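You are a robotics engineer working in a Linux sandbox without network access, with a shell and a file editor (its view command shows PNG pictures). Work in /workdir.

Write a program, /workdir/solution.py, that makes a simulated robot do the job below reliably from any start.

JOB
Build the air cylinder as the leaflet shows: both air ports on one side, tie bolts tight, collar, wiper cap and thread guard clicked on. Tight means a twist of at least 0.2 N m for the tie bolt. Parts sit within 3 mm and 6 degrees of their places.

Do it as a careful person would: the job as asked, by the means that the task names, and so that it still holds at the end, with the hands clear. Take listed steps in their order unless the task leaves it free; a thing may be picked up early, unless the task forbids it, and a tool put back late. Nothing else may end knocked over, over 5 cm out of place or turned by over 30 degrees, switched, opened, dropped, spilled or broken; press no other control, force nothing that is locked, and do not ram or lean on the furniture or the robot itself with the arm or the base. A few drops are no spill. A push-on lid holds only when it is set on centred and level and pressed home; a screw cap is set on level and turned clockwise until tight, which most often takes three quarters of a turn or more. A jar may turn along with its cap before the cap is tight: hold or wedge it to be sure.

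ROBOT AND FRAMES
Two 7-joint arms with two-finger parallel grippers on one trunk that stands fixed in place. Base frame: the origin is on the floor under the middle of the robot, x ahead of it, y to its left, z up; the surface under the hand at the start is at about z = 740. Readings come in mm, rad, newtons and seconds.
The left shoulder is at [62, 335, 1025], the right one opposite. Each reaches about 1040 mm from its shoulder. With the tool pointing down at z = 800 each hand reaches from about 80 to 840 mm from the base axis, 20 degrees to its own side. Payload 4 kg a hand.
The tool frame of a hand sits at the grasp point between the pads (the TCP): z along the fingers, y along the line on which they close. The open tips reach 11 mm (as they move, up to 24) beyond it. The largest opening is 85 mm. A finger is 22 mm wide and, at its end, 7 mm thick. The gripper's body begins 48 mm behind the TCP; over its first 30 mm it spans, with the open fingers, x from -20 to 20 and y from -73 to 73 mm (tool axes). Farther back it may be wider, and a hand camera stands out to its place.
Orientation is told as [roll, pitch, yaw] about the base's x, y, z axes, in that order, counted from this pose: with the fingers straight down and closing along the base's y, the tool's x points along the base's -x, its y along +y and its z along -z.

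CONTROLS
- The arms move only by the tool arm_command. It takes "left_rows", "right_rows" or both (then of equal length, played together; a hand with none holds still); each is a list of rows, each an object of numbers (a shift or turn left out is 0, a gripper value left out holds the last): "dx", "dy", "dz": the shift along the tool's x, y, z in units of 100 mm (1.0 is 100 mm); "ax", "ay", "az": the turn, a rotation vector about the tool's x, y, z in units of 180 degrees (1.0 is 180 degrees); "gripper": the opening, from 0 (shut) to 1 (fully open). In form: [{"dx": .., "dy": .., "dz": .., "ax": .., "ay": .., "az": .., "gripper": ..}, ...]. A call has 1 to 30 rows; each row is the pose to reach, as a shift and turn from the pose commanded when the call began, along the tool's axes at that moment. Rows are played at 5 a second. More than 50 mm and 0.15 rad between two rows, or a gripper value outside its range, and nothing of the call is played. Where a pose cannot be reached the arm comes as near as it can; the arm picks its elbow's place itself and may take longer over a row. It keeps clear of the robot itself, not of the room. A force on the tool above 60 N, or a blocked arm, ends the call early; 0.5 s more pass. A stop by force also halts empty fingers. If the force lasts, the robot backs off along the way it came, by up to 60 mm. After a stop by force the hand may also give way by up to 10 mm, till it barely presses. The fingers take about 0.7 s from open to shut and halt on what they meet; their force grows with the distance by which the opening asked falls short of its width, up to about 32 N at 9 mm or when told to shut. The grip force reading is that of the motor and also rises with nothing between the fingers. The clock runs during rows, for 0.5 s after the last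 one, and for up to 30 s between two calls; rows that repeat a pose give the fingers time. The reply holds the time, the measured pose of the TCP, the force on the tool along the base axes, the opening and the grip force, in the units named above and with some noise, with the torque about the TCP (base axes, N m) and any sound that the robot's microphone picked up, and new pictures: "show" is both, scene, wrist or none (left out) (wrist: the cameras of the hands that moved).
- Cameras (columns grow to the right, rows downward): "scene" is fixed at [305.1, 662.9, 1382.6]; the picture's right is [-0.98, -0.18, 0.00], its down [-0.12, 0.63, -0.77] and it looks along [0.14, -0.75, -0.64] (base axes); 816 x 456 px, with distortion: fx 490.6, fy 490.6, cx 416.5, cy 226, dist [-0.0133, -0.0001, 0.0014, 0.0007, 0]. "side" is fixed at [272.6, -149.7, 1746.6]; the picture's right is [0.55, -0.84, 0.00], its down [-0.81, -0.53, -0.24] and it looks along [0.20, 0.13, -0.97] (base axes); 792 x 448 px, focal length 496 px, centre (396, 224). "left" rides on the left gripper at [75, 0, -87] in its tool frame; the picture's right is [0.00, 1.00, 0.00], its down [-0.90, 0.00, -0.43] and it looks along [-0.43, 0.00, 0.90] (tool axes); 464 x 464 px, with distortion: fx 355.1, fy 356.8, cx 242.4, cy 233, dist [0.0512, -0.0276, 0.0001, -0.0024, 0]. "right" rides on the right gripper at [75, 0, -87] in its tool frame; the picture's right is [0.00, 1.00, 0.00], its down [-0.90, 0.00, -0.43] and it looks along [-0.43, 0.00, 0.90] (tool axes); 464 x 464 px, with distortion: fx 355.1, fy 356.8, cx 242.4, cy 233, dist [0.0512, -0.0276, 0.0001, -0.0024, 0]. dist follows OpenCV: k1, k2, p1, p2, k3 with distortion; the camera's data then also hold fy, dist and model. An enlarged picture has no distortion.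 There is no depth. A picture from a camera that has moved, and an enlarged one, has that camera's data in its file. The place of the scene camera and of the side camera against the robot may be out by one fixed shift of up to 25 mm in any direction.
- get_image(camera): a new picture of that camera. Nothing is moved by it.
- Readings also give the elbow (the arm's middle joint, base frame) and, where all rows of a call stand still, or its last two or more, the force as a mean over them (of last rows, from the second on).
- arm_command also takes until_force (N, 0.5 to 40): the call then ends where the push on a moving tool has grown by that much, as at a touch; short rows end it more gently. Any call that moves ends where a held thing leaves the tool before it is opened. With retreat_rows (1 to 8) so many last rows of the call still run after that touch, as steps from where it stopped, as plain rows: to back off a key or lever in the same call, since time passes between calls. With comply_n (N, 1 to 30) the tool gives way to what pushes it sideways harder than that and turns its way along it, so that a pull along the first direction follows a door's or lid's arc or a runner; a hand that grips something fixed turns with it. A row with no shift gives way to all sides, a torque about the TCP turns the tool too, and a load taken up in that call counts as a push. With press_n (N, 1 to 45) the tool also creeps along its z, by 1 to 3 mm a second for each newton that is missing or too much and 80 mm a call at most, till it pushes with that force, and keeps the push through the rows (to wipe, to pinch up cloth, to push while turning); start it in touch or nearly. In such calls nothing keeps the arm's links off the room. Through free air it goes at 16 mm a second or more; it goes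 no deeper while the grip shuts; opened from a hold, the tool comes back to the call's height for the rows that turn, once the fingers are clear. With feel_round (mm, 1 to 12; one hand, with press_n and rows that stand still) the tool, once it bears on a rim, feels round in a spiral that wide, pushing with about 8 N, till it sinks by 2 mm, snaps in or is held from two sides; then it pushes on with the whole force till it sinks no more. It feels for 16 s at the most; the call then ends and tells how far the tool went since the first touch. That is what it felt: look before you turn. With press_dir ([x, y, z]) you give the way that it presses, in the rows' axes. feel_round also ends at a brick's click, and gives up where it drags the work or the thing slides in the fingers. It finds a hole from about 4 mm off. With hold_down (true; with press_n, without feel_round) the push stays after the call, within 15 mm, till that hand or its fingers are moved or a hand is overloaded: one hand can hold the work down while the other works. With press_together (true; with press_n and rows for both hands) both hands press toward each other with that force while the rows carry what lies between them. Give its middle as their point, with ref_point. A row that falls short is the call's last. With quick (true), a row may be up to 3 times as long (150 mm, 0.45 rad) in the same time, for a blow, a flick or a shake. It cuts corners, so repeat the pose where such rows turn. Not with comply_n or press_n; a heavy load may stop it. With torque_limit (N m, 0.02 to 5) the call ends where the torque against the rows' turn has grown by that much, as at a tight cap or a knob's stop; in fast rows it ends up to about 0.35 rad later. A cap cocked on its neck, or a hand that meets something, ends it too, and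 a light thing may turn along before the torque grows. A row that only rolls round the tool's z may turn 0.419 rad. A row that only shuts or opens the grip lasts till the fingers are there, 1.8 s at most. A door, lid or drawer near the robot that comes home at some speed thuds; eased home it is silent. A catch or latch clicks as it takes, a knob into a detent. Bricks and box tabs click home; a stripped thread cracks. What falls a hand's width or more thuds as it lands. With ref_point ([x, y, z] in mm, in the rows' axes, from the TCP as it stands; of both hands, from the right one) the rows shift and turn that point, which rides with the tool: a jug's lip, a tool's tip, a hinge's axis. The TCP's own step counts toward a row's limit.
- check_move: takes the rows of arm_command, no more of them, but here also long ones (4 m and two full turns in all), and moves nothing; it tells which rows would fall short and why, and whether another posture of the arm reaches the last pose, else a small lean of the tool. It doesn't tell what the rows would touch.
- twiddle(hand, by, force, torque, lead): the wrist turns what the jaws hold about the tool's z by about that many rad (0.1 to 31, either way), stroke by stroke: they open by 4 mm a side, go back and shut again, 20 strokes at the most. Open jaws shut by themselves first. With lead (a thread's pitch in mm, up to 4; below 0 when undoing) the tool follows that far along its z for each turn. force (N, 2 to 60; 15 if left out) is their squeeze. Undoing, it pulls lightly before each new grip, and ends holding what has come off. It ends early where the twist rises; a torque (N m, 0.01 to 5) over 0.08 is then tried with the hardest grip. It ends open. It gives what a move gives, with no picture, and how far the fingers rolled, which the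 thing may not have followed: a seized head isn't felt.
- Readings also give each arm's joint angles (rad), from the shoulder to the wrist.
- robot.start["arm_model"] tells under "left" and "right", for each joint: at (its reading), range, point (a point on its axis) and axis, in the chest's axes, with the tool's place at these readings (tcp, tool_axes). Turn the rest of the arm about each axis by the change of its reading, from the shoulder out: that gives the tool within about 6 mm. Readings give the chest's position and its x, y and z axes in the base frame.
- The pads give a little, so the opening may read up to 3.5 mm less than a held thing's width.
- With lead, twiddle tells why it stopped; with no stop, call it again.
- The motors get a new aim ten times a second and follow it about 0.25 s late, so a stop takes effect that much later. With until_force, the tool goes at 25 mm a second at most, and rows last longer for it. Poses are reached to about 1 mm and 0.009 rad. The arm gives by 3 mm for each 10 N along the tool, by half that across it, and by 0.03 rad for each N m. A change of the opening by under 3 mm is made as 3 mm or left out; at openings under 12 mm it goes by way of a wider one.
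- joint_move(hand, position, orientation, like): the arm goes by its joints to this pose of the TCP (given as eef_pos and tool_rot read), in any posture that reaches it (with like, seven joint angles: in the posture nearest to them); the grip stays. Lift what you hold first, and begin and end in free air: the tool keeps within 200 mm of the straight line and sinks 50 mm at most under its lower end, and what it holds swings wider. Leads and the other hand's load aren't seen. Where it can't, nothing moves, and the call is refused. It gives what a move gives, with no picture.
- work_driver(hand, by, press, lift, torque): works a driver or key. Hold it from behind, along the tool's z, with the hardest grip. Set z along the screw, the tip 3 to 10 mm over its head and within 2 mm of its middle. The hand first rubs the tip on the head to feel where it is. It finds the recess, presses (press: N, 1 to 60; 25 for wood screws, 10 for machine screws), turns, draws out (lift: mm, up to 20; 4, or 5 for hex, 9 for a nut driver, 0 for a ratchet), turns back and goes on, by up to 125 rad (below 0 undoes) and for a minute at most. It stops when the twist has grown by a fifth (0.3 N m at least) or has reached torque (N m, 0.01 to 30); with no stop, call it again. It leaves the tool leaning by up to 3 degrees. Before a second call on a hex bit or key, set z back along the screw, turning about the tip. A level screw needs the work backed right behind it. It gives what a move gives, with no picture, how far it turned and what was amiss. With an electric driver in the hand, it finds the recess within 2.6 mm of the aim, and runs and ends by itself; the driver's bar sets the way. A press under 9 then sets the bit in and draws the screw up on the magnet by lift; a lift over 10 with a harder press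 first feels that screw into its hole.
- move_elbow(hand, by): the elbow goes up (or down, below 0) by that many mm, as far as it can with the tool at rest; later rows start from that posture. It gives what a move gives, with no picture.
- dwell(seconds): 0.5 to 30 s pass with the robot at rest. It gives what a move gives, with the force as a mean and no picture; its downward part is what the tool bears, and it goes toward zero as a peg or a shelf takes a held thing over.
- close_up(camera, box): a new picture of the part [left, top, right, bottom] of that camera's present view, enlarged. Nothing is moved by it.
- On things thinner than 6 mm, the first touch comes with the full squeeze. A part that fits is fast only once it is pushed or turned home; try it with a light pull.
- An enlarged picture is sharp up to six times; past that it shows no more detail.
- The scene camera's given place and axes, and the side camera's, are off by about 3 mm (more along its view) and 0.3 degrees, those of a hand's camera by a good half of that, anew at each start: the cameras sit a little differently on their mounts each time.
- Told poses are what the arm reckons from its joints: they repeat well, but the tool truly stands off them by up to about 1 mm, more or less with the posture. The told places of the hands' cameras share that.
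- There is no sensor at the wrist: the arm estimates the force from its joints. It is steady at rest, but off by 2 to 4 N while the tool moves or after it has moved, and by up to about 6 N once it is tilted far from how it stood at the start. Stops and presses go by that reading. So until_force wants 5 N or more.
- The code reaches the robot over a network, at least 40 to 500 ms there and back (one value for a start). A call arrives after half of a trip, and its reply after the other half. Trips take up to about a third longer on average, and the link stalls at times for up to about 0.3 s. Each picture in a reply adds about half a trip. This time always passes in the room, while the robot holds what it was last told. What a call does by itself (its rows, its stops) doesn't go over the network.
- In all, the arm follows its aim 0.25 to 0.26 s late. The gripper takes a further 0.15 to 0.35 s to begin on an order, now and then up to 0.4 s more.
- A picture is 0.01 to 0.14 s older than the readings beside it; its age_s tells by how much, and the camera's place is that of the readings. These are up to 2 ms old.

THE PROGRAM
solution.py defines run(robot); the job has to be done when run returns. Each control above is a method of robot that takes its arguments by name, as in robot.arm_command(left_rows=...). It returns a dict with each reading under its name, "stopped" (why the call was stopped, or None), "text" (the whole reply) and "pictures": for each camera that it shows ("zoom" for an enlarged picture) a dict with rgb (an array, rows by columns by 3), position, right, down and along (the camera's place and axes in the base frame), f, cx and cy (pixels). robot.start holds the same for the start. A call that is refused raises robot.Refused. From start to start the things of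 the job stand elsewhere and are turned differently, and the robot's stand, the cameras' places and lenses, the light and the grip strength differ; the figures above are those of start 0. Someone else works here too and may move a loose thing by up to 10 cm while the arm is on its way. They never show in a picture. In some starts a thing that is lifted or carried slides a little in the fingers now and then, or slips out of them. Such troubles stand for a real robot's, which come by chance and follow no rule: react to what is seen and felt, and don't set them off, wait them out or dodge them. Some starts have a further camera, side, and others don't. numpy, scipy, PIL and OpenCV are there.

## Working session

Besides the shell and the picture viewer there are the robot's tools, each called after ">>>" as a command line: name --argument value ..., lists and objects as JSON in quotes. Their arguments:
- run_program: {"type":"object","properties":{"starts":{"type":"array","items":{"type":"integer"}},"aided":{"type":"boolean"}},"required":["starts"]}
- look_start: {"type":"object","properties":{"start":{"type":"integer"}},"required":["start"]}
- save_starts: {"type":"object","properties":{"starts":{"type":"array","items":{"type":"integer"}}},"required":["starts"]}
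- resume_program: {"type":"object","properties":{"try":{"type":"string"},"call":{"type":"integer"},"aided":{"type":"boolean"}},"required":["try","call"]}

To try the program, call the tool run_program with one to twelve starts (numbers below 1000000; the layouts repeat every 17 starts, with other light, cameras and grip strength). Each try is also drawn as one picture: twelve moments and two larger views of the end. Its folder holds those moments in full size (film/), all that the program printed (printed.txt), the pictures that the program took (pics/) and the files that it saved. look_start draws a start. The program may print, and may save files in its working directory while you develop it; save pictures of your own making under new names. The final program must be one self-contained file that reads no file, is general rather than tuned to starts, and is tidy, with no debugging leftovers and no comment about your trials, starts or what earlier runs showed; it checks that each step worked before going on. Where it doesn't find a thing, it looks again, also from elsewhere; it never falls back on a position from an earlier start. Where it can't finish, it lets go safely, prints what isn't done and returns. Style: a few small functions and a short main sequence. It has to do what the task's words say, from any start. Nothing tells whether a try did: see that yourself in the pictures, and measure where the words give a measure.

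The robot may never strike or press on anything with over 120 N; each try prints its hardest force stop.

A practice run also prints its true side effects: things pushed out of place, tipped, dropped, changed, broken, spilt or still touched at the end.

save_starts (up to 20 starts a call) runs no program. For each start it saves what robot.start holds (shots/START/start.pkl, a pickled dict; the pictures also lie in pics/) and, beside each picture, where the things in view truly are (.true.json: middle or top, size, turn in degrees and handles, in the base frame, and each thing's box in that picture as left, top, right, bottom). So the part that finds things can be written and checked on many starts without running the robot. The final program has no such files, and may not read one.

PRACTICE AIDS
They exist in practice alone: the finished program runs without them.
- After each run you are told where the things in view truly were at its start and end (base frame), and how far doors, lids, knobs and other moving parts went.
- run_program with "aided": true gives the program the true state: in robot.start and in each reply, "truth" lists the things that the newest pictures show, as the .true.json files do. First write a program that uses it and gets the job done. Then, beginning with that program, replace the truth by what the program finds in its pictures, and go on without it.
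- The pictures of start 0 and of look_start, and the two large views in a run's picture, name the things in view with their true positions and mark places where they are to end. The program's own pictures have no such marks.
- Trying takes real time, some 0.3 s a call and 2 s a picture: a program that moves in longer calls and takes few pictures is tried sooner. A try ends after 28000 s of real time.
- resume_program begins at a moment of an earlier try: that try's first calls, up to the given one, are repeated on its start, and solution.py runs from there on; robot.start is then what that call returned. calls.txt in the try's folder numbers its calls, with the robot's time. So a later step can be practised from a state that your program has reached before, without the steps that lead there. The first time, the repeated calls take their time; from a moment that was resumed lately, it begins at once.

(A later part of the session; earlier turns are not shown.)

View /workdir/m1.png

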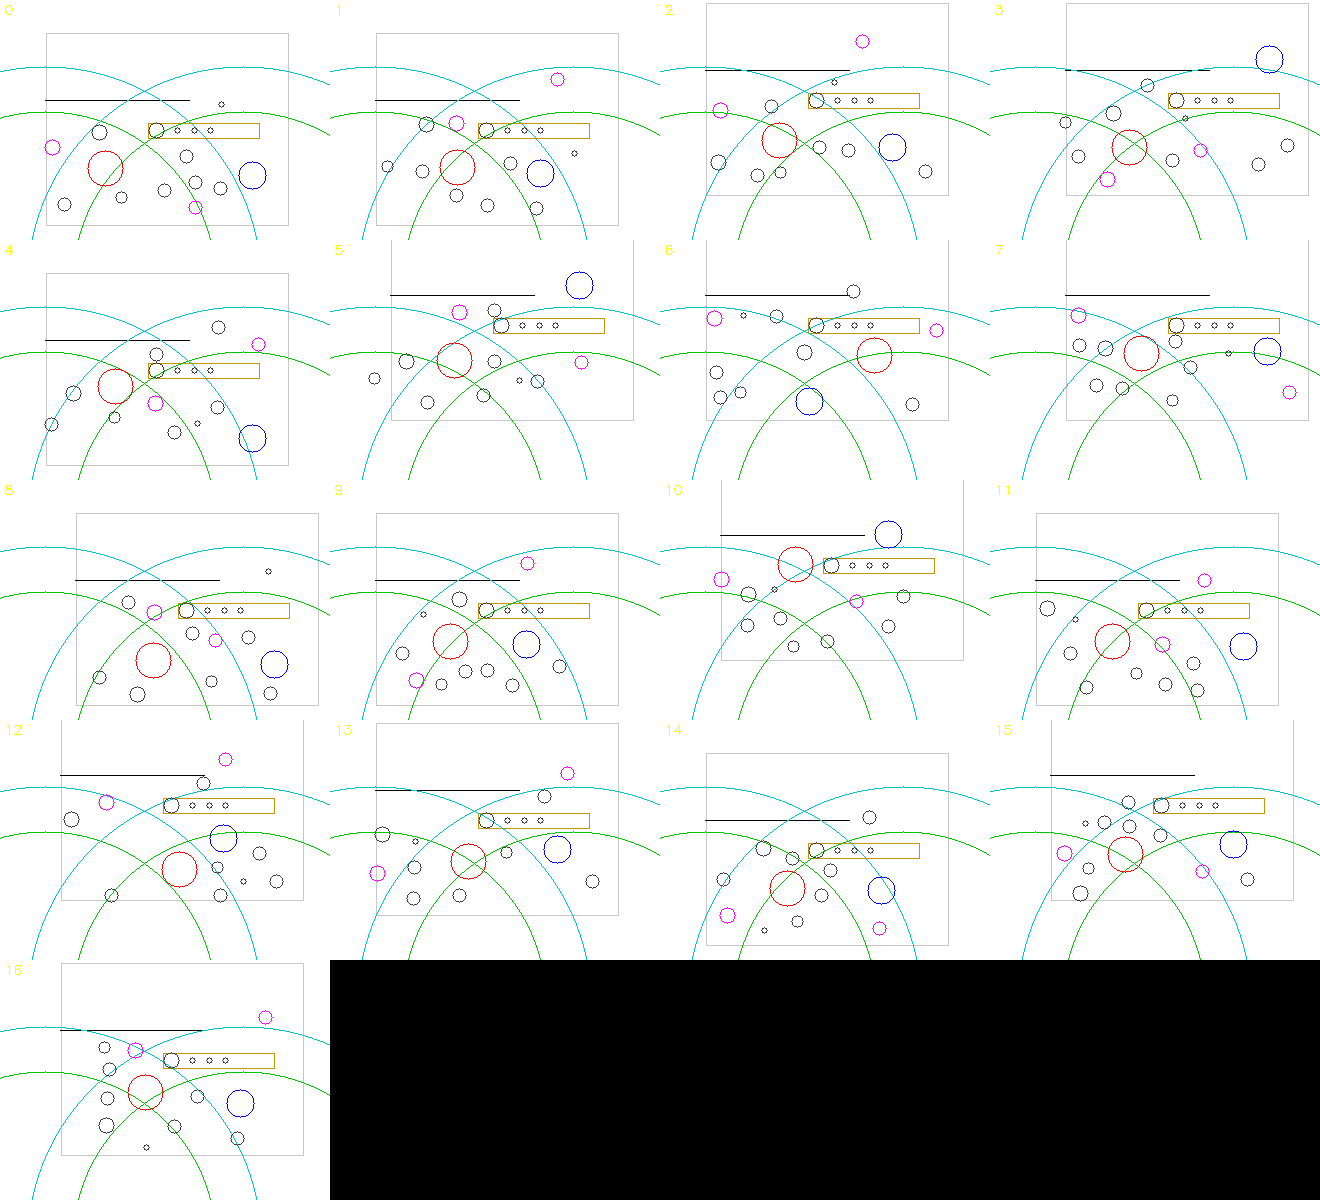

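```bash
cd /workdir && ls && cat core.py
```

```text
ba.py
ba2.py
calL0.npy
core.py
dv.py
exp1.py
exp2.py
exp3.py
exp3_full.py
exp4.py
exp_common.py
fitlib.py
lay.py
m1.png
m2.png
meas.py
mont.py
pics
runs
shots
solution.py
start0
t1.py
vt.py
xlib.py
import cv2
import numpy as np
from scipy.optimize import least_squares
from scipy.spatial.transform import Rotation as Rot
np.set_printoptions(precision=2,suppress=True,linewidth=200)
UP=np.array([0,0,1.]); DOWN=np.diag([-1.,1,-1]); TABLE=740.
CAM=np.array([75.,0,-87]); ALONG=np.array([-0.431,0,0.9024])
def rz(a): return Rot.from_euler('z',a).as_matrix()
def ry(a): return Rot.from_euler('y',a).as_matrix()
def tool(yaw,lean=0.): return rz(yaw)@ry(-lean)@DOWN
def tip(w): return np.sqrt(57.15**2-(w/2-5.5)**2)-32.25
def wrap(a): return (a+np.pi)%(2*np.pi)-np.pi
def project(pic,P):
    d=np.atleast_2d(P)-pic['position']
    x=d@pic['right']/(d@pic['along']); y=d@pic['down']/(d@pic['along'])
    k=pic.get('dist')
    if k is not None:
        r2=x*x+y*y; s=1+k[0]*r2+k[1]*r2*r2
        x,y=x*s+2*k[2]*x*y+k[3]*(r2+2*x*x), y*s+k[2]*(r2+2*y*y)+2*k[3]*x*y
    return np.stack([pic['f']*x+pic['cx'],pic.get('fy',pic['f'])*y+pic['cy']],-1)
def ring(od,bore,h,co=1.0,ci=1.1):
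    a,b=bore/2,od/2
    return [(a+ci,0),(b-co,0),(b,co),(b,h-co),(b-co,h),(a+ci,h),(a,h-ci),(a,ci)]
class Shape:
    def __init__(s,profile,plate=None,hole=30.5,cs=4.7,half=40.):
        s.profile=np.array(profile,float); s.plate=plate; s.hole=hole; s.cs=cs; s.half=half
        s.radius,s.height=s.profile.max(0)
        s.solid=np.zeros((int(s.height*10)+3,int(s.radius*10)+3),np.uint8)
        cv2.fillPoly(s.solid,[np.round(s.profile*10).astype(np.int32)],1); s.solid=cv2.erode(s.solid,np.ones((3,3)))
    def edges(s,eye):
        P,T=[],[]
        def circle(x,y,r,z):
            a=np.linspace(0,2*np.pi,int(16+2.5*r),endpoint=False)
            P.append(np.c_[x+r*np.cos(a),y+r*np.sin(a),z+0*a]); T.append(np.c_[-np.sin(a),np.cos(a),0*a])
        def line(a,b):
            a,b=np.array(a),np.array(b); n=np.linalg.norm(b-a); k=np.linspace(0,1,int(n/2)+3)[1:-1,None]
            P.append(a+k*(b-a)); T.append(0*k+(b-a)/n)
        az,far=np.arctan2(eye[1],eye[0]),np.hypot(*eye[:2])
        for (r,z),(r2,z2) in zip(s.profile,np.roll(s.profile,-1,0)):
            if r>0 and (s.plate is None or z>s.plate): circle(0,0,r,z)
            if r==r2 and z2>z+2 and far>r>0:
                for a in az+np.arccos(r/far)*np.array([-1,1]): line((r*np.cos(a),r*np.sin(a),z),(r*np.cos(a),r*np.sin(a),z2))
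        if s.plate is not None:
            C=np.array([(1,1),(-1,1),(-1,-1),(1,-1)])
            for c,d in zip(C,np.roll(C,1,0)):
                line((*s.half*c,s.plate),(*s.half*d,s.plate)); circle(*s.hole*c,s.cs,s.plate); circle(*s.hole*c,s.cs-1.5,s.plate-1.5)
        P,T=np.vstack(P),np.vstack(T)
        v=eye-P; v/=np.linalg.norm(v,axis=1,keepdims=True)
        X=P[:,None]+v[:,None]*np.geomspace(0.4,max(s.height,2*s.radius),50)[:,None]
        i=np.round(X[...,2]*10).astype(int); j=np.round(np.hypot(X[...,0],X[...,1])*10).astype(int)
        ok=(i>=0)&(i<s.solid.shape[0])&(j<s.solid.shape[1])
        hid=(s.solid[i*ok,j*ok]*ok).any(1)
        return P[~hid],T[~hid]
def outline(pic,shape,c,Q):
    P,T=shape.edges(np.linalg.solve(Q,pic['position']-c)); P=c+P@Q.T
    uv=project(pic,P); t=project(pic,P+0.1*T@Q.T)-uv; t/=np.linalg.norm(t,axis=1,keepdims=True)+1e-9
    h,w=pic['rgb'].shape[:2]; ok=(uv>2).all(1)&(uv<[w-3,h-3]).all(1)
    return P[ok],uv[ok],np.c_[-t[:,1],t[:,0]][ok]
def strength(pic,uv,n,d):
    if 'soft' not in pic: pic['soft']=cv2.GaussianBlur(pic['rgb'].astype(np.float32),(0,0),0.8)
    X=(uv[:,None]+n[:,None]*d[:,None]).astype(np.float32)
    I=cv2.remap(pic['soft'],X[...,0],X[...,1],cv2.INTER_LINEAR,borderMode=cv2.BORDER_REPLICATE)
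    return np.linalg.norm(np.gradient(I,d,axis=1),axis=2)
def pull(pic,uv,n,sig):
    d=np.arange(-np.ceil(3*sig)-1,np.ceil(3*sig)+1.1,0.5); g=strength(pic,uv,n,d)
    g=g*g/(g+6)
    w=g*np.exp(-0.5*(d/sig)**2); m=w.sum(1)+1e-6; off=(w*d).sum(1)/m
    k=m/np.exp(-0.5*(d/sig)**2).sum()
    return off,k/(k+2)
def slide(pic,P,uv,n,ways):
    return np.stack([((project(pic,P+0.1*w)-uv)*n).sum(1)*10 for w in ways],1)
def search(pic,shape,c,Q,reach,ways=np.eye(3)[:2],pivot=None):
    P,uv,n=outline(pic,shape,c,Q)
    if len(P)<20: return c,0.
    scale=pic['f']/((c-pic['position'])@pic['along'])
    step=max(0.3,0.7/scale); a=np.arange(-reach,reach+step,step)
    key=('coarse',round(step*scale,1))
    if key not in pic:
        I=cv2.GaussianBlur(pic['rgb'].astype(np.float32),(0,0),max(0.7,0.8*step*scale))
        gx,gy=cv2.Sobel(I,-1,1,0),cv2.Sobel(I,-1,0,1)
        E=np.stack([np.linalg.norm(gx*np.cos(t)+gy*np.sin(t),axis=2) for t in np.arange(12)*np.pi/12])
        E=E/(E.max(0)+20); pic[key]=np.pad(E**2-(E**2).mean(0),((0,0),(1,1),(1,1)))
    E=pic[key]; k=np.round(np.arctan2(n[:,1],n[:,0])*12/np.pi).astype(int)%12
    G=np.stack(np.meshgrid(a,a),-1).reshape(-1,2)
    share=1 if pivot is None else 1-((P-c)@Q[:,2:])/pivot
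    J=np.stack([project(pic,P+share*w)-uv for w in ways],0)
    X=np.rint(uv+1+np.tensordot(G,J,1)).astype(int)
    s=E[k,X[...,1].clip(0,E.shape[1]-1),X[...,0].clip(0,E.shape[2]-1)].mean(1)
    return c+G[s.argmax()]@ways,float(s.max())
def refine(pic,shape,c,Q,play,sigs=(2.,1.5,1.5,1.,1.,1.,1.,1.)):
    x=np.zeros(6); play=np.array(play,float)+1e-6
    scale=pic['f']/((c-pic['position'])@pic['along'])
    P0,uv,n=outline(pic,shape,c,Q); P0=P0-c
    if len(P0)<20: return c,Q,0.
    for sig in sigs:
        P=c+x[:3]+Rot.from_rotvec(x[3:]).apply(P0); uv=project(pic,P)
        off,w=pull(pic,uv,n,sig)
        J=slide(pic,P,uv,n,[*np.eye(3),*(np.cross(e,P-c-x[:3])/30 for e in np.eye(3))]); J[:,3:]*=30
        W=w/4
        x+=1.5*np.linalg.solve((J.T*W)@J+np.diag(play**-2),(J.T*W)@off-x/play**2/1.5)
    return c+x[:3],Rot.from_rotvec(x[3:]).as_matrix()@Q,float((w*(abs(off)<0.35)).mean())
SH=dict(
 base=Shape([(0,34),(24.6,34),(24.6,38.8),(23.4,40),(12,40),(12,44),(11,45),(9.7,45),(8.5,43.8),(8.5,21),(0,21)],plate=34-1e-6,hole=30,cs=4.7,half=39.75),
 head=Shape([(16.9,26),(16.9,37.7),(16.6,38),(12.8,38),(12,37.2),(12,18),(8.5,18),(8.5,0),(16.9,0)],plate=26-1e-6,hole=30,cs=4.8,half=39.8),
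 purple=Shape(ring(57,50,4,0.9,1.1)), bumper=Shape(ring(40,25,8,1,1)), white=Shape(ring(48.8,25,10,0.9,1)), magnet=Shape(ring(47,25,8,1,1)),
 blue=Shape([(13.5,0),(24,0),(24.4,0.8),(23,4.5),(24.4,8.2),(24,9),(16.8,7),(15,9),(13.5,9),(12.5,8),(12.5,1)]),
 disc=Shape(ring(48.3,16.8,8,1.1,1)), collar=Shape(ring(28,16.7,12,0.8,1)), barrel=Shape(ring(57,50,96,0.2,1.4)),
 green=Shape([(20.5,0),(23,0),(24.5,1.5),(24.5,6),(28.5,6),(28.5,8.5),(28,9),(21.5,9),(20.5,8)]),
 bush=Shape(ring(23.2,16.8,26,0.8,0.8)), cap=Shape([(15.5,0),(16.2,0.7),(16.2,11),(14.2,13),(8.4,13),(8.4,10),(13,10),(13,0)]), guard=Shape([(0,0),(9.5,0),(9.5,16.5),(8,18),(0,18)]),
 rod=Shape([(0,0),(7,0),(8,1),(8,24),(24,24),(24,28.5),(23.5,29),(12,29),(12,64),(10.5,65.5),(8,65.5),(8,159.5),(5.8,161),(5.8,175),(4.8,176),(0,176)]),
 bolt=Shape([(0,0),(2.5,0),(3,.5),(3,16),(3,135),(7,135),(7,147),(12.3,147),(12.3,161),(0,161)]),knob=Shape([(0,0),(12.2,0),(12.2,14),(0,14)]))
def swing(a,b): 
    a,b=a/np.linalg.norm(a),b/np.linalg.norm(b); return Rot.from_rotvec(np.cross(a,b)).as_matrix()
def fix(p,e):
    A=np.array([p['right'],p['down'],p['along']]).T
    B=A@Rot.from_rotvec(e[3:6]/100).as_matrix()
    return {**p,'position':p['position']+A@e[:3],'right':B[:,0],'down':B[:,1],'along':B[:,2]}
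class Arm:
    def __init__(s,robot,hand):
        s.robot,s.hand=robot,hand; s.side=1 if hand=='left' else -1
        s.S=np.array([60,330.*s.side,1025]); s.sign=np.array([-s.side,1,s.side,1,s.side,1,s.side]); s.cal=np.zeros(6)
        s.take(robot.start); s.sync(); s.off=Rot.from_euler('ZYZ',(s.q*s.sign)[:3]).inv()
        a=s.q*s.sign; s.off=(rz(a[0])@ry(a[1])@rz(a[2])@ry(a[3])@rz(a[4])@ry(a[5])@rz(a[6])).T@s.R
    def take(s,r):
        s.r=r; h=s.hand
        s.pos=np.array(r[h+'_eef_pos']); s.R=Rot.from_euler('xyz',r[h+'_tool_rot']).as_matrix()@DOWN; s.force=np.array(r[h+'_force']); s.width=r[h+'_width']; s.q=np.array(r[h+'_joint angles']); s.elbow=np.array(r[h+'_elbow'])
        return r
    def sync(s): s.cp,s.cR=s.pos.copy(),s.R.copy()
    def ik(s,p,R):
        d=p-309.5*R[:,2]-s.S; D=np.linalg.norm(d); c=(D*D-420.8**2-314.3**2)/(2*420.8*314.3)
        q4=np.arccos(np.clip(c,-1,1)); q1=np.arctan2(d[1],d[0]); q2=np.arctan2(np.hypot(*d[:2]),d[2])-np.arctan2(314.3*np.sin(q4),420.8+314.3*np.cos(q4))
        w=Rot.from_matrix((rz(q1)@ry(q2+q4)).T@R@s.off.T).as_euler('ZYZ')
        return np.array([q1,q2,0,q4,*w])*s.sign
    def ok(s,p,R):
        q=s.ik(p,R); return 0.3<q[3]<2.4 and abs(q[4])<2.8 and 0.25<q[5]<1.95 and abs(q[6])<2.85
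    def row(s,p,R,grip=None):
        d=s.cR.T@(np.array(p)-s.cp)/100; a=Rot.from_matrix(s.cR.T@R).as_rotvec()/np.pi
        row=dict(zip(('dx','dy','dz','ax','ay','az'),map(float,[*d,*a])))
        if grip is not None: row['gripper']=float(np.clip(grip/85,0,1))
        return row
    def go(s,p=None,R=None,grip=None,step=40,astep=0.14,hold=0,**kw):
        p=s.cp if p is None else np.array(p,float); R=s.cR if R is None else R
        p0,Ra=s.cp.copy(),s.cR.copy(); w=Rot.from_matrix(R@Ra.T).as_rotvec()
        n=max(1,int(np.ceil(max(np.linalg.norm(p-p0)/step,np.linalg.norm(w)/astep))))
        P=[(p0+(p-p0)*k/n,Rot.from_rotvec(w*k/n).as_matrix()@Ra) for k in range(1,n+1)]; P+=[P[-1]]*hold
        for i in range(0,len(P),30):
            C=P[i:i+30]
            r=s.take(s.robot.arm_command(**{s.hand+'_rows':[s.row(a,b,grip) for a,b in C]},**kw))
            s.cp,s.cR=C[-1]
            for l in r['text'].split('\n'):
                if not l.startswith(('left_','right_','t:','chest','left joints','right joints','stops so')): print('   >',l[:230])
            if r['stopped'] or 'press_n' in kw or 'comply_n' in kw: s.sync(); break
        return r
    def jm(s,p,R):
        p=np.array(p,float)
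        r=s.take(s.robot.joint_move(hand=s.hand,position=p.tolist(),orientation=Rot.from_matrix(R@DOWN).as_euler('xyz').tolist(),like=s.ik(p,R).tolist()))
        s.cp,s.cR=p,R
        if r['stopped']: print('JM',r['stopped']); s.sync()
    def rep(s,tag=''):
        print(tag,s.hand[0],'t',s.r['t'],s.pos,'err',s.pos-s.cp,'ae',np.degrees(Rot.from_matrix(s.R@s.cR.T).as_rotvec()),'F',s.force,'w',s.width)
    def zoom(s,P,size):
        d=s.R.T@(P-s.pos)-CAM; z=d@ALONG; u=242+355*d[1]/z; v=233+355*(d@[-0.9024,0,-0.431])/z
        h=min(231,max(39,size/2*355/z)); u=np.clip(u,h,463-h); v=np.clip(v,h,463-h)
        return fix(s.robot.close_up(camera=s.hand,box=[int(u-h),int(v-h),int(u-h)+int(2*h),int(v-h)+int(2*h)])['pictures']['zoom'],s.cal)
    def fit(s,name,c,Q=np.eye(3),reach=5,play=(2,2,0.3,0,0,0),tag='',deep=0):
        S=SH[name]; pic=s.zoom(c+Q[:,2]*S.height/2,1.15*np.hypot(2*(55 if S.plate else S.radius),S.height*(0 if S.plate else 0.7))+2*reach)
        v=c-pic['position']; v/=np.linalg.norm(v)
        c1,sc=max((search(pic,S,c+v*d,Q,reach) for d in np.arange(-deep,deep+1,1.5)),key=lambda t:t[1])
        c2,Q2,q=refine(pic,S,c1,Q,play,(3,3,2,2,1.5,1.5)); c2,Q2,q=refine(pic,S,c2,Q2,play)
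        print('  fit',tag,name,c2,'moved',c2-c,'rot',np.degrees([-Q2[1,2],Q2[0,2],np.arctan2(Q2[1,0],Q2[0,0])]),round(sc,2),round(q,2))
        return c2,Q2,pic
def calibrate(A,name,c,Q,yaws):
    obs=[]
    for yaw,D in yaws:
        R=tool(yaw); p=c+[0,0,34]-R@(CAM+D*ALONG); A.jm(p,R); A.go(hold=1); A.rep('cal'); print(A.q,A.ik(p,R))
        c2,Q2,pic=A.fit(name,c,Q,7,(2,2,2,0.003,0.003,0.05)); obs.append((pic,c2+34*Q2[:,2]))
    def res(x):
        out=[]
        for p,X in obs:
            q=fix(p,x[:6]); M=np.array([p['right'],p['down'],p['along']]); B=np.array([q['right'],q['down'],q['along']])
            out.append(q['position']+B.T@M@(X-p['position'])-x[6:9])
        return np.array(out)
    f=least_squares(lambda x:np.r_[res(x).ravel()/0.2,x[:3]/1.5,x[3:6]/0.25,(x[8]-774)/0.5],[0,0,0,0,0,0,*obs[0][1]])
    print('CAL',f.x,res(f.x).std()); A.cal=f.x[:6]; return f.x[6:9]-[0,0,34],Q2
```

```bash
cd /workdir && cat exp_common.py exp3.py exp4.py && cat vt.py dv.py lay.py mont.py
```

```text
def pick(A,name,c,yaw,lean=0,gz=None,w0=None,squeeze=0,hover=930):
    S=SH[name]; c=np.array(c,float); w=2*S.radius if w0 is None else w0; R=tool(yaw,lean)
    gz=1.0 if gz is None else gz   # height of the lowest finger corner above the foot
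    def tcp(c): return c+[0,0,gz]-R@[11 if lean else 0,0,tip(w-1)]
    p=tcp(c); A.jm([*p[:2],max(hover,p[2]+60)],R); A.go(p+[0,0,max(50,S.height-gz+25)],grip=min(85,w+16),hold=2)
    c,_,_=A.fit(name,c,reach=8,tag='pick'); p=tcp(c)
    A.go(p+[0,0,15],step=15); A.go(p,step=5,until_force=6); A.rep('at')
    A.go(grip=squeeze,hold=1); A.rep('gripped'); print('  gf',A.r[A.hand+'_grip_force'])
    h=A.R.T@(c-A.pos); hQ=A.R.T
    A.go(p+[0,0,20],step=8); A.go([*p[:2],hover],hold=2); A.rep('lifted')
    return h,hQ
def inhand(A,name,h,hQ):
    c,Q,_=A.fit(name,A.pos+A.R@h,A.R@hQ,3,(1.5,1.5,1.5,0.05,0.05,0),tag='hand',deep=4.5); return A.R.T@(c-A.pos),A.R.T@Q
def place(A,name,h,hQ,goal,top,yaw,lean=0,w=None,hover=930,force=6,stop=0):
    R=tool(yaw,lean); goal=np.array(goal,float)
    p=goal-R@h; up=top-goal[2]
    A.jm([*p[:2],max(hover,p[2]+up+20)],R); A.go(p+[0,0,up+12],hold=1)
    h,hQ=inhand(A,name,h,hQ); p=goal-R@h
    A.go(p+[0,0,up+4],hold=1); A.rep('over')
    A.go(p+[0,0,stop-1.5],step=4,until_force=force); A.rep('down'); print('  foot',A.pos+A.R@h,'goal',goal)
    return h
def let_go(A,w,hover):
    A.go(grip=w,hold=2); A.rep('open'); A.go([*A.cp[:2],hover],hold=1)
def say(r): print('\n'.join(l[:300] for l in r['text'].split('\n') if not l.startswith(('left_','right_','chest','left joints','right joints','stops so'))))
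def bolt_in_hand(A,top):
    c,_,_=A.fit('knob',A.pos+A.R@top-[0,0,14],reach=3,play=(2,2,.3,0,0,0)); knob=c+[0,0,7]
    foot=knob-[0,0,154]; pic=A.zoom(foot+[0,0,10],50)
    foot,s=search(pic,SH['bolt'],foot,np.eye(3),10,pivot=154); Q=swing(UP,knob-foot)
    f2,Q2,q=refine(pic,SH['bolt'],foot,Q,(1,1,0,.003,.003,0)); print('  tip',foot-knob,s,f2-foot,q)
    return A.R.T@(f2-A.pos),A.R.T@(knob-A.pos)
def run(robot):
    L,Rr=Arm(robot,'left'),Arm(robot,'right')
    L.cal=np.array([0.902,1.327,1.745,-0.116,0.094,0]); Rr.cal=np.array([0.582,1.003,-4.846,-0.092,0.06,0]); B=np.array([447.65,128.95,740.])
    PARK={L:([350,400,1100],tool(1.0)),Rr:([300,-300,1100],tool(1.5))}
    A=L; c=np.array([565.1,-40,753.7]); R=tool(0.2)
    def tcp(c): return c+[0,0,0.5]-R@[0,-26.75,tip(3)]
    p=tcp(c); A.jm([*p[:2],950],R)
    A.go(grip=20,hold=3); A.go(p+[0,0,50],hold=2)
    c,_,_=A.fit('purple',c,reach=8,tag='pick'); c[2]=753.7; p=tcp(c)
    A.go(p+[0,0,15],step=15); A.go(p,step=5,until_force=6)
    A.go(grip=0,hold=4)
    h=A.R.T@(c-A.pos); hQ=A.R.T
    A.go(p+[0,0,20],step=4,hold=2); h,hQ=inhand(A,'purple',h,hQ)
    A.go(p+[0,0,100]); R=tool(0.2)
    p=B+[0,0,41]-R@h
    A.go(p+[0,0,60]); A.go(p+[0,0,6],hold=2); h,hQ=inhand(A,'purple',h,hQ); p=B+[0,0,37]-R@h
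    A.go(p+[0,0,8],hold=1); A.go(p,step=2,until_force=5); A.rep('down')
    A.go(grip=14,hold=3); A.go(A.cp+[0,0,50],step=10,hold=1); L.fit('purple',B+[0,0,34],play=(2,2,2,.03,.03,0),deep=4.5)
    h,hQ=pick(L,'bumper',[342,76,740],2.3,squeeze=31); hQ=np.diag([-1,L.width/40+0.02,-1]); h=place(L,'bumper',h,hQ,B+[0,0,47],785,2.3); let_go(L,52,930); L.fit('bumper',B+[0,0,40],play=(2,2,2,.03,.03,0))
    L.jm(*PARK[L])
    h,hQ=pick(Rr,'rod',[309,-172,740],1.2,gz=176-45,w0=16,hover=1010); h=place(Rr,'rod',h,hQ,B+[0,0,24],788,1.4,hover=1010); let_go(Rr,40,1010)
    z=53
    for A,name,xy,yaw in ((Rr,'blue',(372,-254),1.2),(Rr,'white',(477,-140),1.9),(L,'magnet',(317,264),1.4),(Rr,'blue',(393,-172),1.2),(Rr,'disc',(365,-69),1.6),(L,'collar',(491,0),0.9)):
        O=L if A is Rr else Rr
        if np.linalg.norm(O.pos-PARK[O][0])>5: O.jm(*PARK[O])
        h,hQ=pick(A,name,[*xy,740],yaw,hover=1010); h=place(A,name,h,hQ,B+[0,0,z],940,1.4,hover=1010,stop=875-740-z); let_go(A,2*SH[name].radius+14,1010)
        A.fit(name,B+[0,0,z],play=(2,2,2,.03,.03,0),deep=4.5); z+=SH[name].height
    A=L; R=tool(1.4,0.56); p=B+[0,0,110]-R@[11,0,tip(18)]
    A.jm(p+[0,0,150],R); A.go(grip=30,hold=3); A.go(p+[0,0,25],step=20,until_force=8,hold=1); A.rep('above'); A.fit('collar',B+[0,0,98],play=(2,2,2,.03,.03,0),deep=4.5)
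    A.go(grip=19,hold=3); A.zoom(B+[0,0,110],90)
    A.go(p+[0,0,-4],step=4,until_force=6); A.rep('touch')
    r=A.go(hold=9,press_n=25,press_dir=(R.T@[0,0,-1.]).tolist()); A.rep('pressed'); print(r.keys())
    A.go(A.cp+[0,0,25],hold=1); A.fit('collar',B+[0,0,98],play=(2,2,2,.03,.03,0),deep=4.5)
    A.go(A.cp+[0,0,130],grip=30); 
    h,hQ=pick(L,'barrel',[508.6,306,740],1.0,gz=96-11,hover=1070); h=place(L,'barrel',h,hQ,B+[0,0,38],940,1.0,hover=1070,stop=14); let_go(L,75,1010); L.fit('barrel',B+[0,0,38],play=(2,2,2,.03,.03,0),deep=4.5)
    h,hQ=pick(L,'green',[560,150,740],1.57,gz=3,hover=1010); L.zoom(L.pos,100)
def run(robot):
    L,Rr=Arm(robot,'left'),Arm(robot,'right')
    L.cal=np.array([0.902,1.327,1.745,-0.116,0.094,0]); Rr.cal=np.array([0.582,1.003,-4.846,-0.092,0.06,0]); B=np.array([447.65,128.95,740.])
    A=Rr
    h,hQ=pick(A,'bush',[652.5,-257,740],1.57,gz=16,hover=1050); h=place(A,'bush',h,hQ,B+[0,0,140],940,2.4,hover=1010); let_go(A,38,990); c,_,_=A.fit('bush',A.pos*[1,1,0]+[0,0,885],play=(2,2,2,.03,.03,0),deep=9)
    A.go(A.cp+[0,0,30])
    h,hQ=pick(A,'cap',[294,-240,740],2.6,gz=2,hover=1010); h=place(A,'cap',h,hQ,B+[0,0,150],940,2.4,hover=1010); A.zoom(B+[0,0,175],80)
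    r=A.go(hold=9,press_n=25); A.rep('pressed'); print('  foot',A.pos+A.R@h); A.zoom(B+[0,0,175],80)
    let_go(A,46,990); c,_,_=A.fit('cap',B+[0,0,169],play=(2,2,2,.03,.03,0),deep=9); A.go(A.cp+[0,0,30])
    h,hQ=pick(A,'guard',[287,-80,740],2.6,gz=4,hover=1010); h=place(A,'guard',h,hQ,B+[0,0,175],940,2.4,hover=1010); A.zoom(B+[0,0,195],80)
    r=A.go(hold=9,press_n=25); A.rep('pressed'); print('  foot',A.pos+A.R@h)
    let_go(A,34,990); c,_,_=A.fit('guard',B+[0,0,182],play=(2,2,2,.03,.03,0),deep=6)
    A.jm([400,-200,1100],tool(2.4)); robot.close_up(camera='scene',box=[335,180,475,340])
import numpy as np, cv2, json, glob
from xlib import project, rot
from mont import montage
def load(f):
    f=f.replace('.png','').replace('.json','')
    p={k:(np.array(v) if isinstance(v,list) else v) for k,v in json.load(open(f+'.json')).items()}
    p['rgb']=cv2.imread(f+'.png')[:,:,::-1].copy(); return p
def ray(p,uv):
    uv=np.atleast_2d(uv).astype(float)
    K=np.array([[p['f'],0,p['cx']],[0,p.get('fy',p['f']),p['cy']],[0,0,1]])
    xy=cv2.undistortPoints(uv[:,None],K,np.array(p.get('dist',np.zeros(5)),float))[:,0]
    return xy[:,:1]*p['right']+xy[:,1:]*p['down']+p['along']
def onz(p,uv,z):
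    d=ray(p,uv); return p['position']+d*((z-p['position'][2])/d[:,2:])
def warp(p,O,ex,ey,a,b,s):
    A,B=np.meshgrid(np.arange(a[0],a[1],1/s),np.arange(b[1],b[0],-1/s))
    P=np.array(O)+A[...,None]*np.array(ex)+B[...,None]*np.array(ey)
    uv=project(p,P.reshape(-1,3)).reshape(*A.shape,2).astype(np.float32)
    return cv2.remap(p['rgb'][:,:,::-1],uv[...,0],uv[...,1],cv2.INTER_CUBIC)
def grid(im,a,b,s,step,col=(0,255,255),alpha=0.25):
    o=im.copy()
    for x in np.arange(np.ceil(a[0]/step)*step,a[1],step):
        u=int(round((x-a[0])*s)); cv2.line(o,(u,0),(u,im.shape[0]),col,1)
    for y in np.arange(np.ceil(b[0]/step)*step,b[1],step):
        v=int(round((b[1]-y)*s)); cv2.line(o,(0,v),(im.shape[1],v),col,1)
    im=cv2.addWeighted(o,alpha,im,1-alpha,0)
    for x in np.arange(np.ceil(a[0]/step)*step,a[1],step): cv2.putText(im,f'{x:.0f}',(int((x-a[0])*s)+1,im.shape[0]-4),0,0.35,col,1)
    for y in np.arange(np.ceil(b[0]/step)*step,b[1],step): cv2.putText(im,f'{y:.0f}',(1,int((b[1]-y)*s)-2),0,0.35,col,1)
    return im
def sideview(p,xy,a,b,s,step=10):
    d=np.array([*xy,0.])-p['position']; d[2]=0; d/=np.linalg.norm(d); ex=np.cross(d,[0,0,1.])
    return grid(warp(p,[*xy,0],ex,[0,0,1],a,b,s),a,b,s,step)
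from core import *
import json
from mont import montage
def load(f,cal=None):
    f=f.replace('.png','').replace('.json','')
    p={k:(np.array(v) if isinstance(v,list) else v) for k,v in json.load(open(f+'.json')).items()}
    p['rgb']=cv2.imread(f+'.png')[:,:,::-1].copy()
    return fix(p,np.array(cal)) if cal is not None else p
CL=[0.902,1.327,1.745,-0.116,0.094,0]; CR=[0.582,1.003,-4.846,-0.092,0.06,0]
def draw(pic,items,s=1.5):
    im=cv2.resize(pic['rgb'][:,:,::-1],None,fx=s,fy=s,interpolation=cv2.INTER_CUBIC)
    for S,c,Q,col in items:
        P,uv,n=outline(pic,S,np.array(c,float),Q)
        for u in uv: cv2.circle(im,tuple(np.round(((u+0.5)*s-0.5)*8).astype(int)),7,col,-1,cv2.LINE_AA,3)
    return im
def geofit(pics,make,x0,prior,its=(3,3,2,2,1.5,1.5,1,1,1,1,1,1),share=True):
    """make(x)->(Shape,c,Q); point correspondence by finite differences of the profile"""
    x=np.array(x0,float); prior=np.array(prior,float)
    for sig in its:
        H=np.diag(prior**-2); g=-(x-x0)/prior**2; qs=[]
        for p in pics:
            S,c,Q=make(x); P,uv,n=outline(p,S,c,Q); off,w=pull(p,uv,n,sig); J=[]
            from scipy.spatial import cKDTree
            for k in range(len(x)):
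                y=x.copy(); e=0.05*min(1,prior[k]); y[k]+=e; S2,c2,Q2=make(y); P2,uv2,_=outline(p,S2,c2,Q2)
                d,i=cKDTree(P2).query(P); J.append(np.where(d<0.8,((uv2[i]-uv)*n).sum(1)/e,0))
            J=np.array(J).T; H+=(J.T*w/4)@J; g+=(J.T*w/4)@off; qs.append((w*(abs(off)<0.35)).mean())
        x+=1.3*np.linalg.solve(H,g)
    return x,np.array(qs)
import json,glob,numpy as np,cv2,pickle
def truth(s):
    T={}
    for f in glob.glob(f'shots/{s}/pics/*.true.json'):
        for t in json.load(open(f))['things']: T[(t['name'],tuple(t['centre']))]=t
    return list(T.values())
if __name__=='__main__':
    ims=[]
    for s in range(17):
        T=truth(s); g=lambda n:[t for t in T if t['name']==n]
        P=np.array(g('barrel seal')[0]['centre'])
        print(s,'P',P,'base',[(t['centre'],t['yaw'],t['foot_top_z'][0]) for t in g('cylinder base')],'leaf',[(np.array(t['centre'])-P,t['size'],t['yaw'],t['foot_top_z']) for t in g('air cylinder leaflet')], len(T))
        k=0.3; im=np.full((int(800*k),int(1100*k),3),255,np.uint8); uv=lambda x,y:(int((480-y)*k),int((1000-x)*k))
        cv2.rectangle(im,uv(P[0]-315,P[1]+365),uv(P[0]+325,P[1]-440),(200,200,200),1); cv2.rectangle(im,uv(P[0]-25,P[1]+25),uv(P[0]+25,P[1]-345),(0,150,200),1)
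        cv2.line(im,uv(P[0]+100,P[1]-110),uv(P[0]+100,P[1]+370),(0,0,0),1)
        for y in (330,-330): cv2.circle(im,uv(60,y),int(570*k),(0,200,0),1); cv2.circle(im,uv(60,y),int(720*k),(200,200,0),1)
        for t in T:
            if 'leaflet' in t['name'] or 'plug' in t['name'] or t['size'][0]>200: continue
            col=(0,0,255) if 'base' in t['name'] else (255,0,0) if 'head' in t['name'] else (255,0,255) if 'rod' in t['name'] or 'cylinder barrel' in t['name'] else (60,60,60)
            cv2.circle(im,uv(*t['centre'][:2]),int(max(t['size'][:2])/2*k),col,1)
        ims.append(im)
    from mont import montage
    montage(ims,'m1.png',4,1,[str(i) for i in range(17)])
import sys, cv2, numpy as np
def montage(files, out, cols=3, scale=1.0, labels=None):
    ims=[cv2.imread(f) if isinstance(f,str) else f for f in files]
    ims=[cv2.resize(i,None,fx=scale,fy=scale,interpolation=cv2.INTER_AREA if scale<1 else cv2.INTER_CUBIC) for i in ims]
    h=max(i.shape[0] for i in ims); w=max(i.shape[1] for i in ims)
    rows=(len(ims)+cols-1)//cols
    M=np.zeros((rows*h,cols*w,3),np.uint8)
    for k,i in enumerate(ims):
        r,c=divmod(k,cols); M[r*h:r*h+i.shape[0],c*w:c*w+i.shape[1]]=i
        lab=labels[k] if labels else (files[k].split('/')[-1][:-4] if isinstance(files[k],str) else str(k))
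        cv2.putText(M,lab,(c*w+4,r*h+14),0,0.45,(0,255,255),1)
    cv2.imwrite(out,M)
if __name__=='__main__':
    montage(sys.argv[4:],sys.argv[1],int(sys.argv[2]),float(sys.argv[3]))
```

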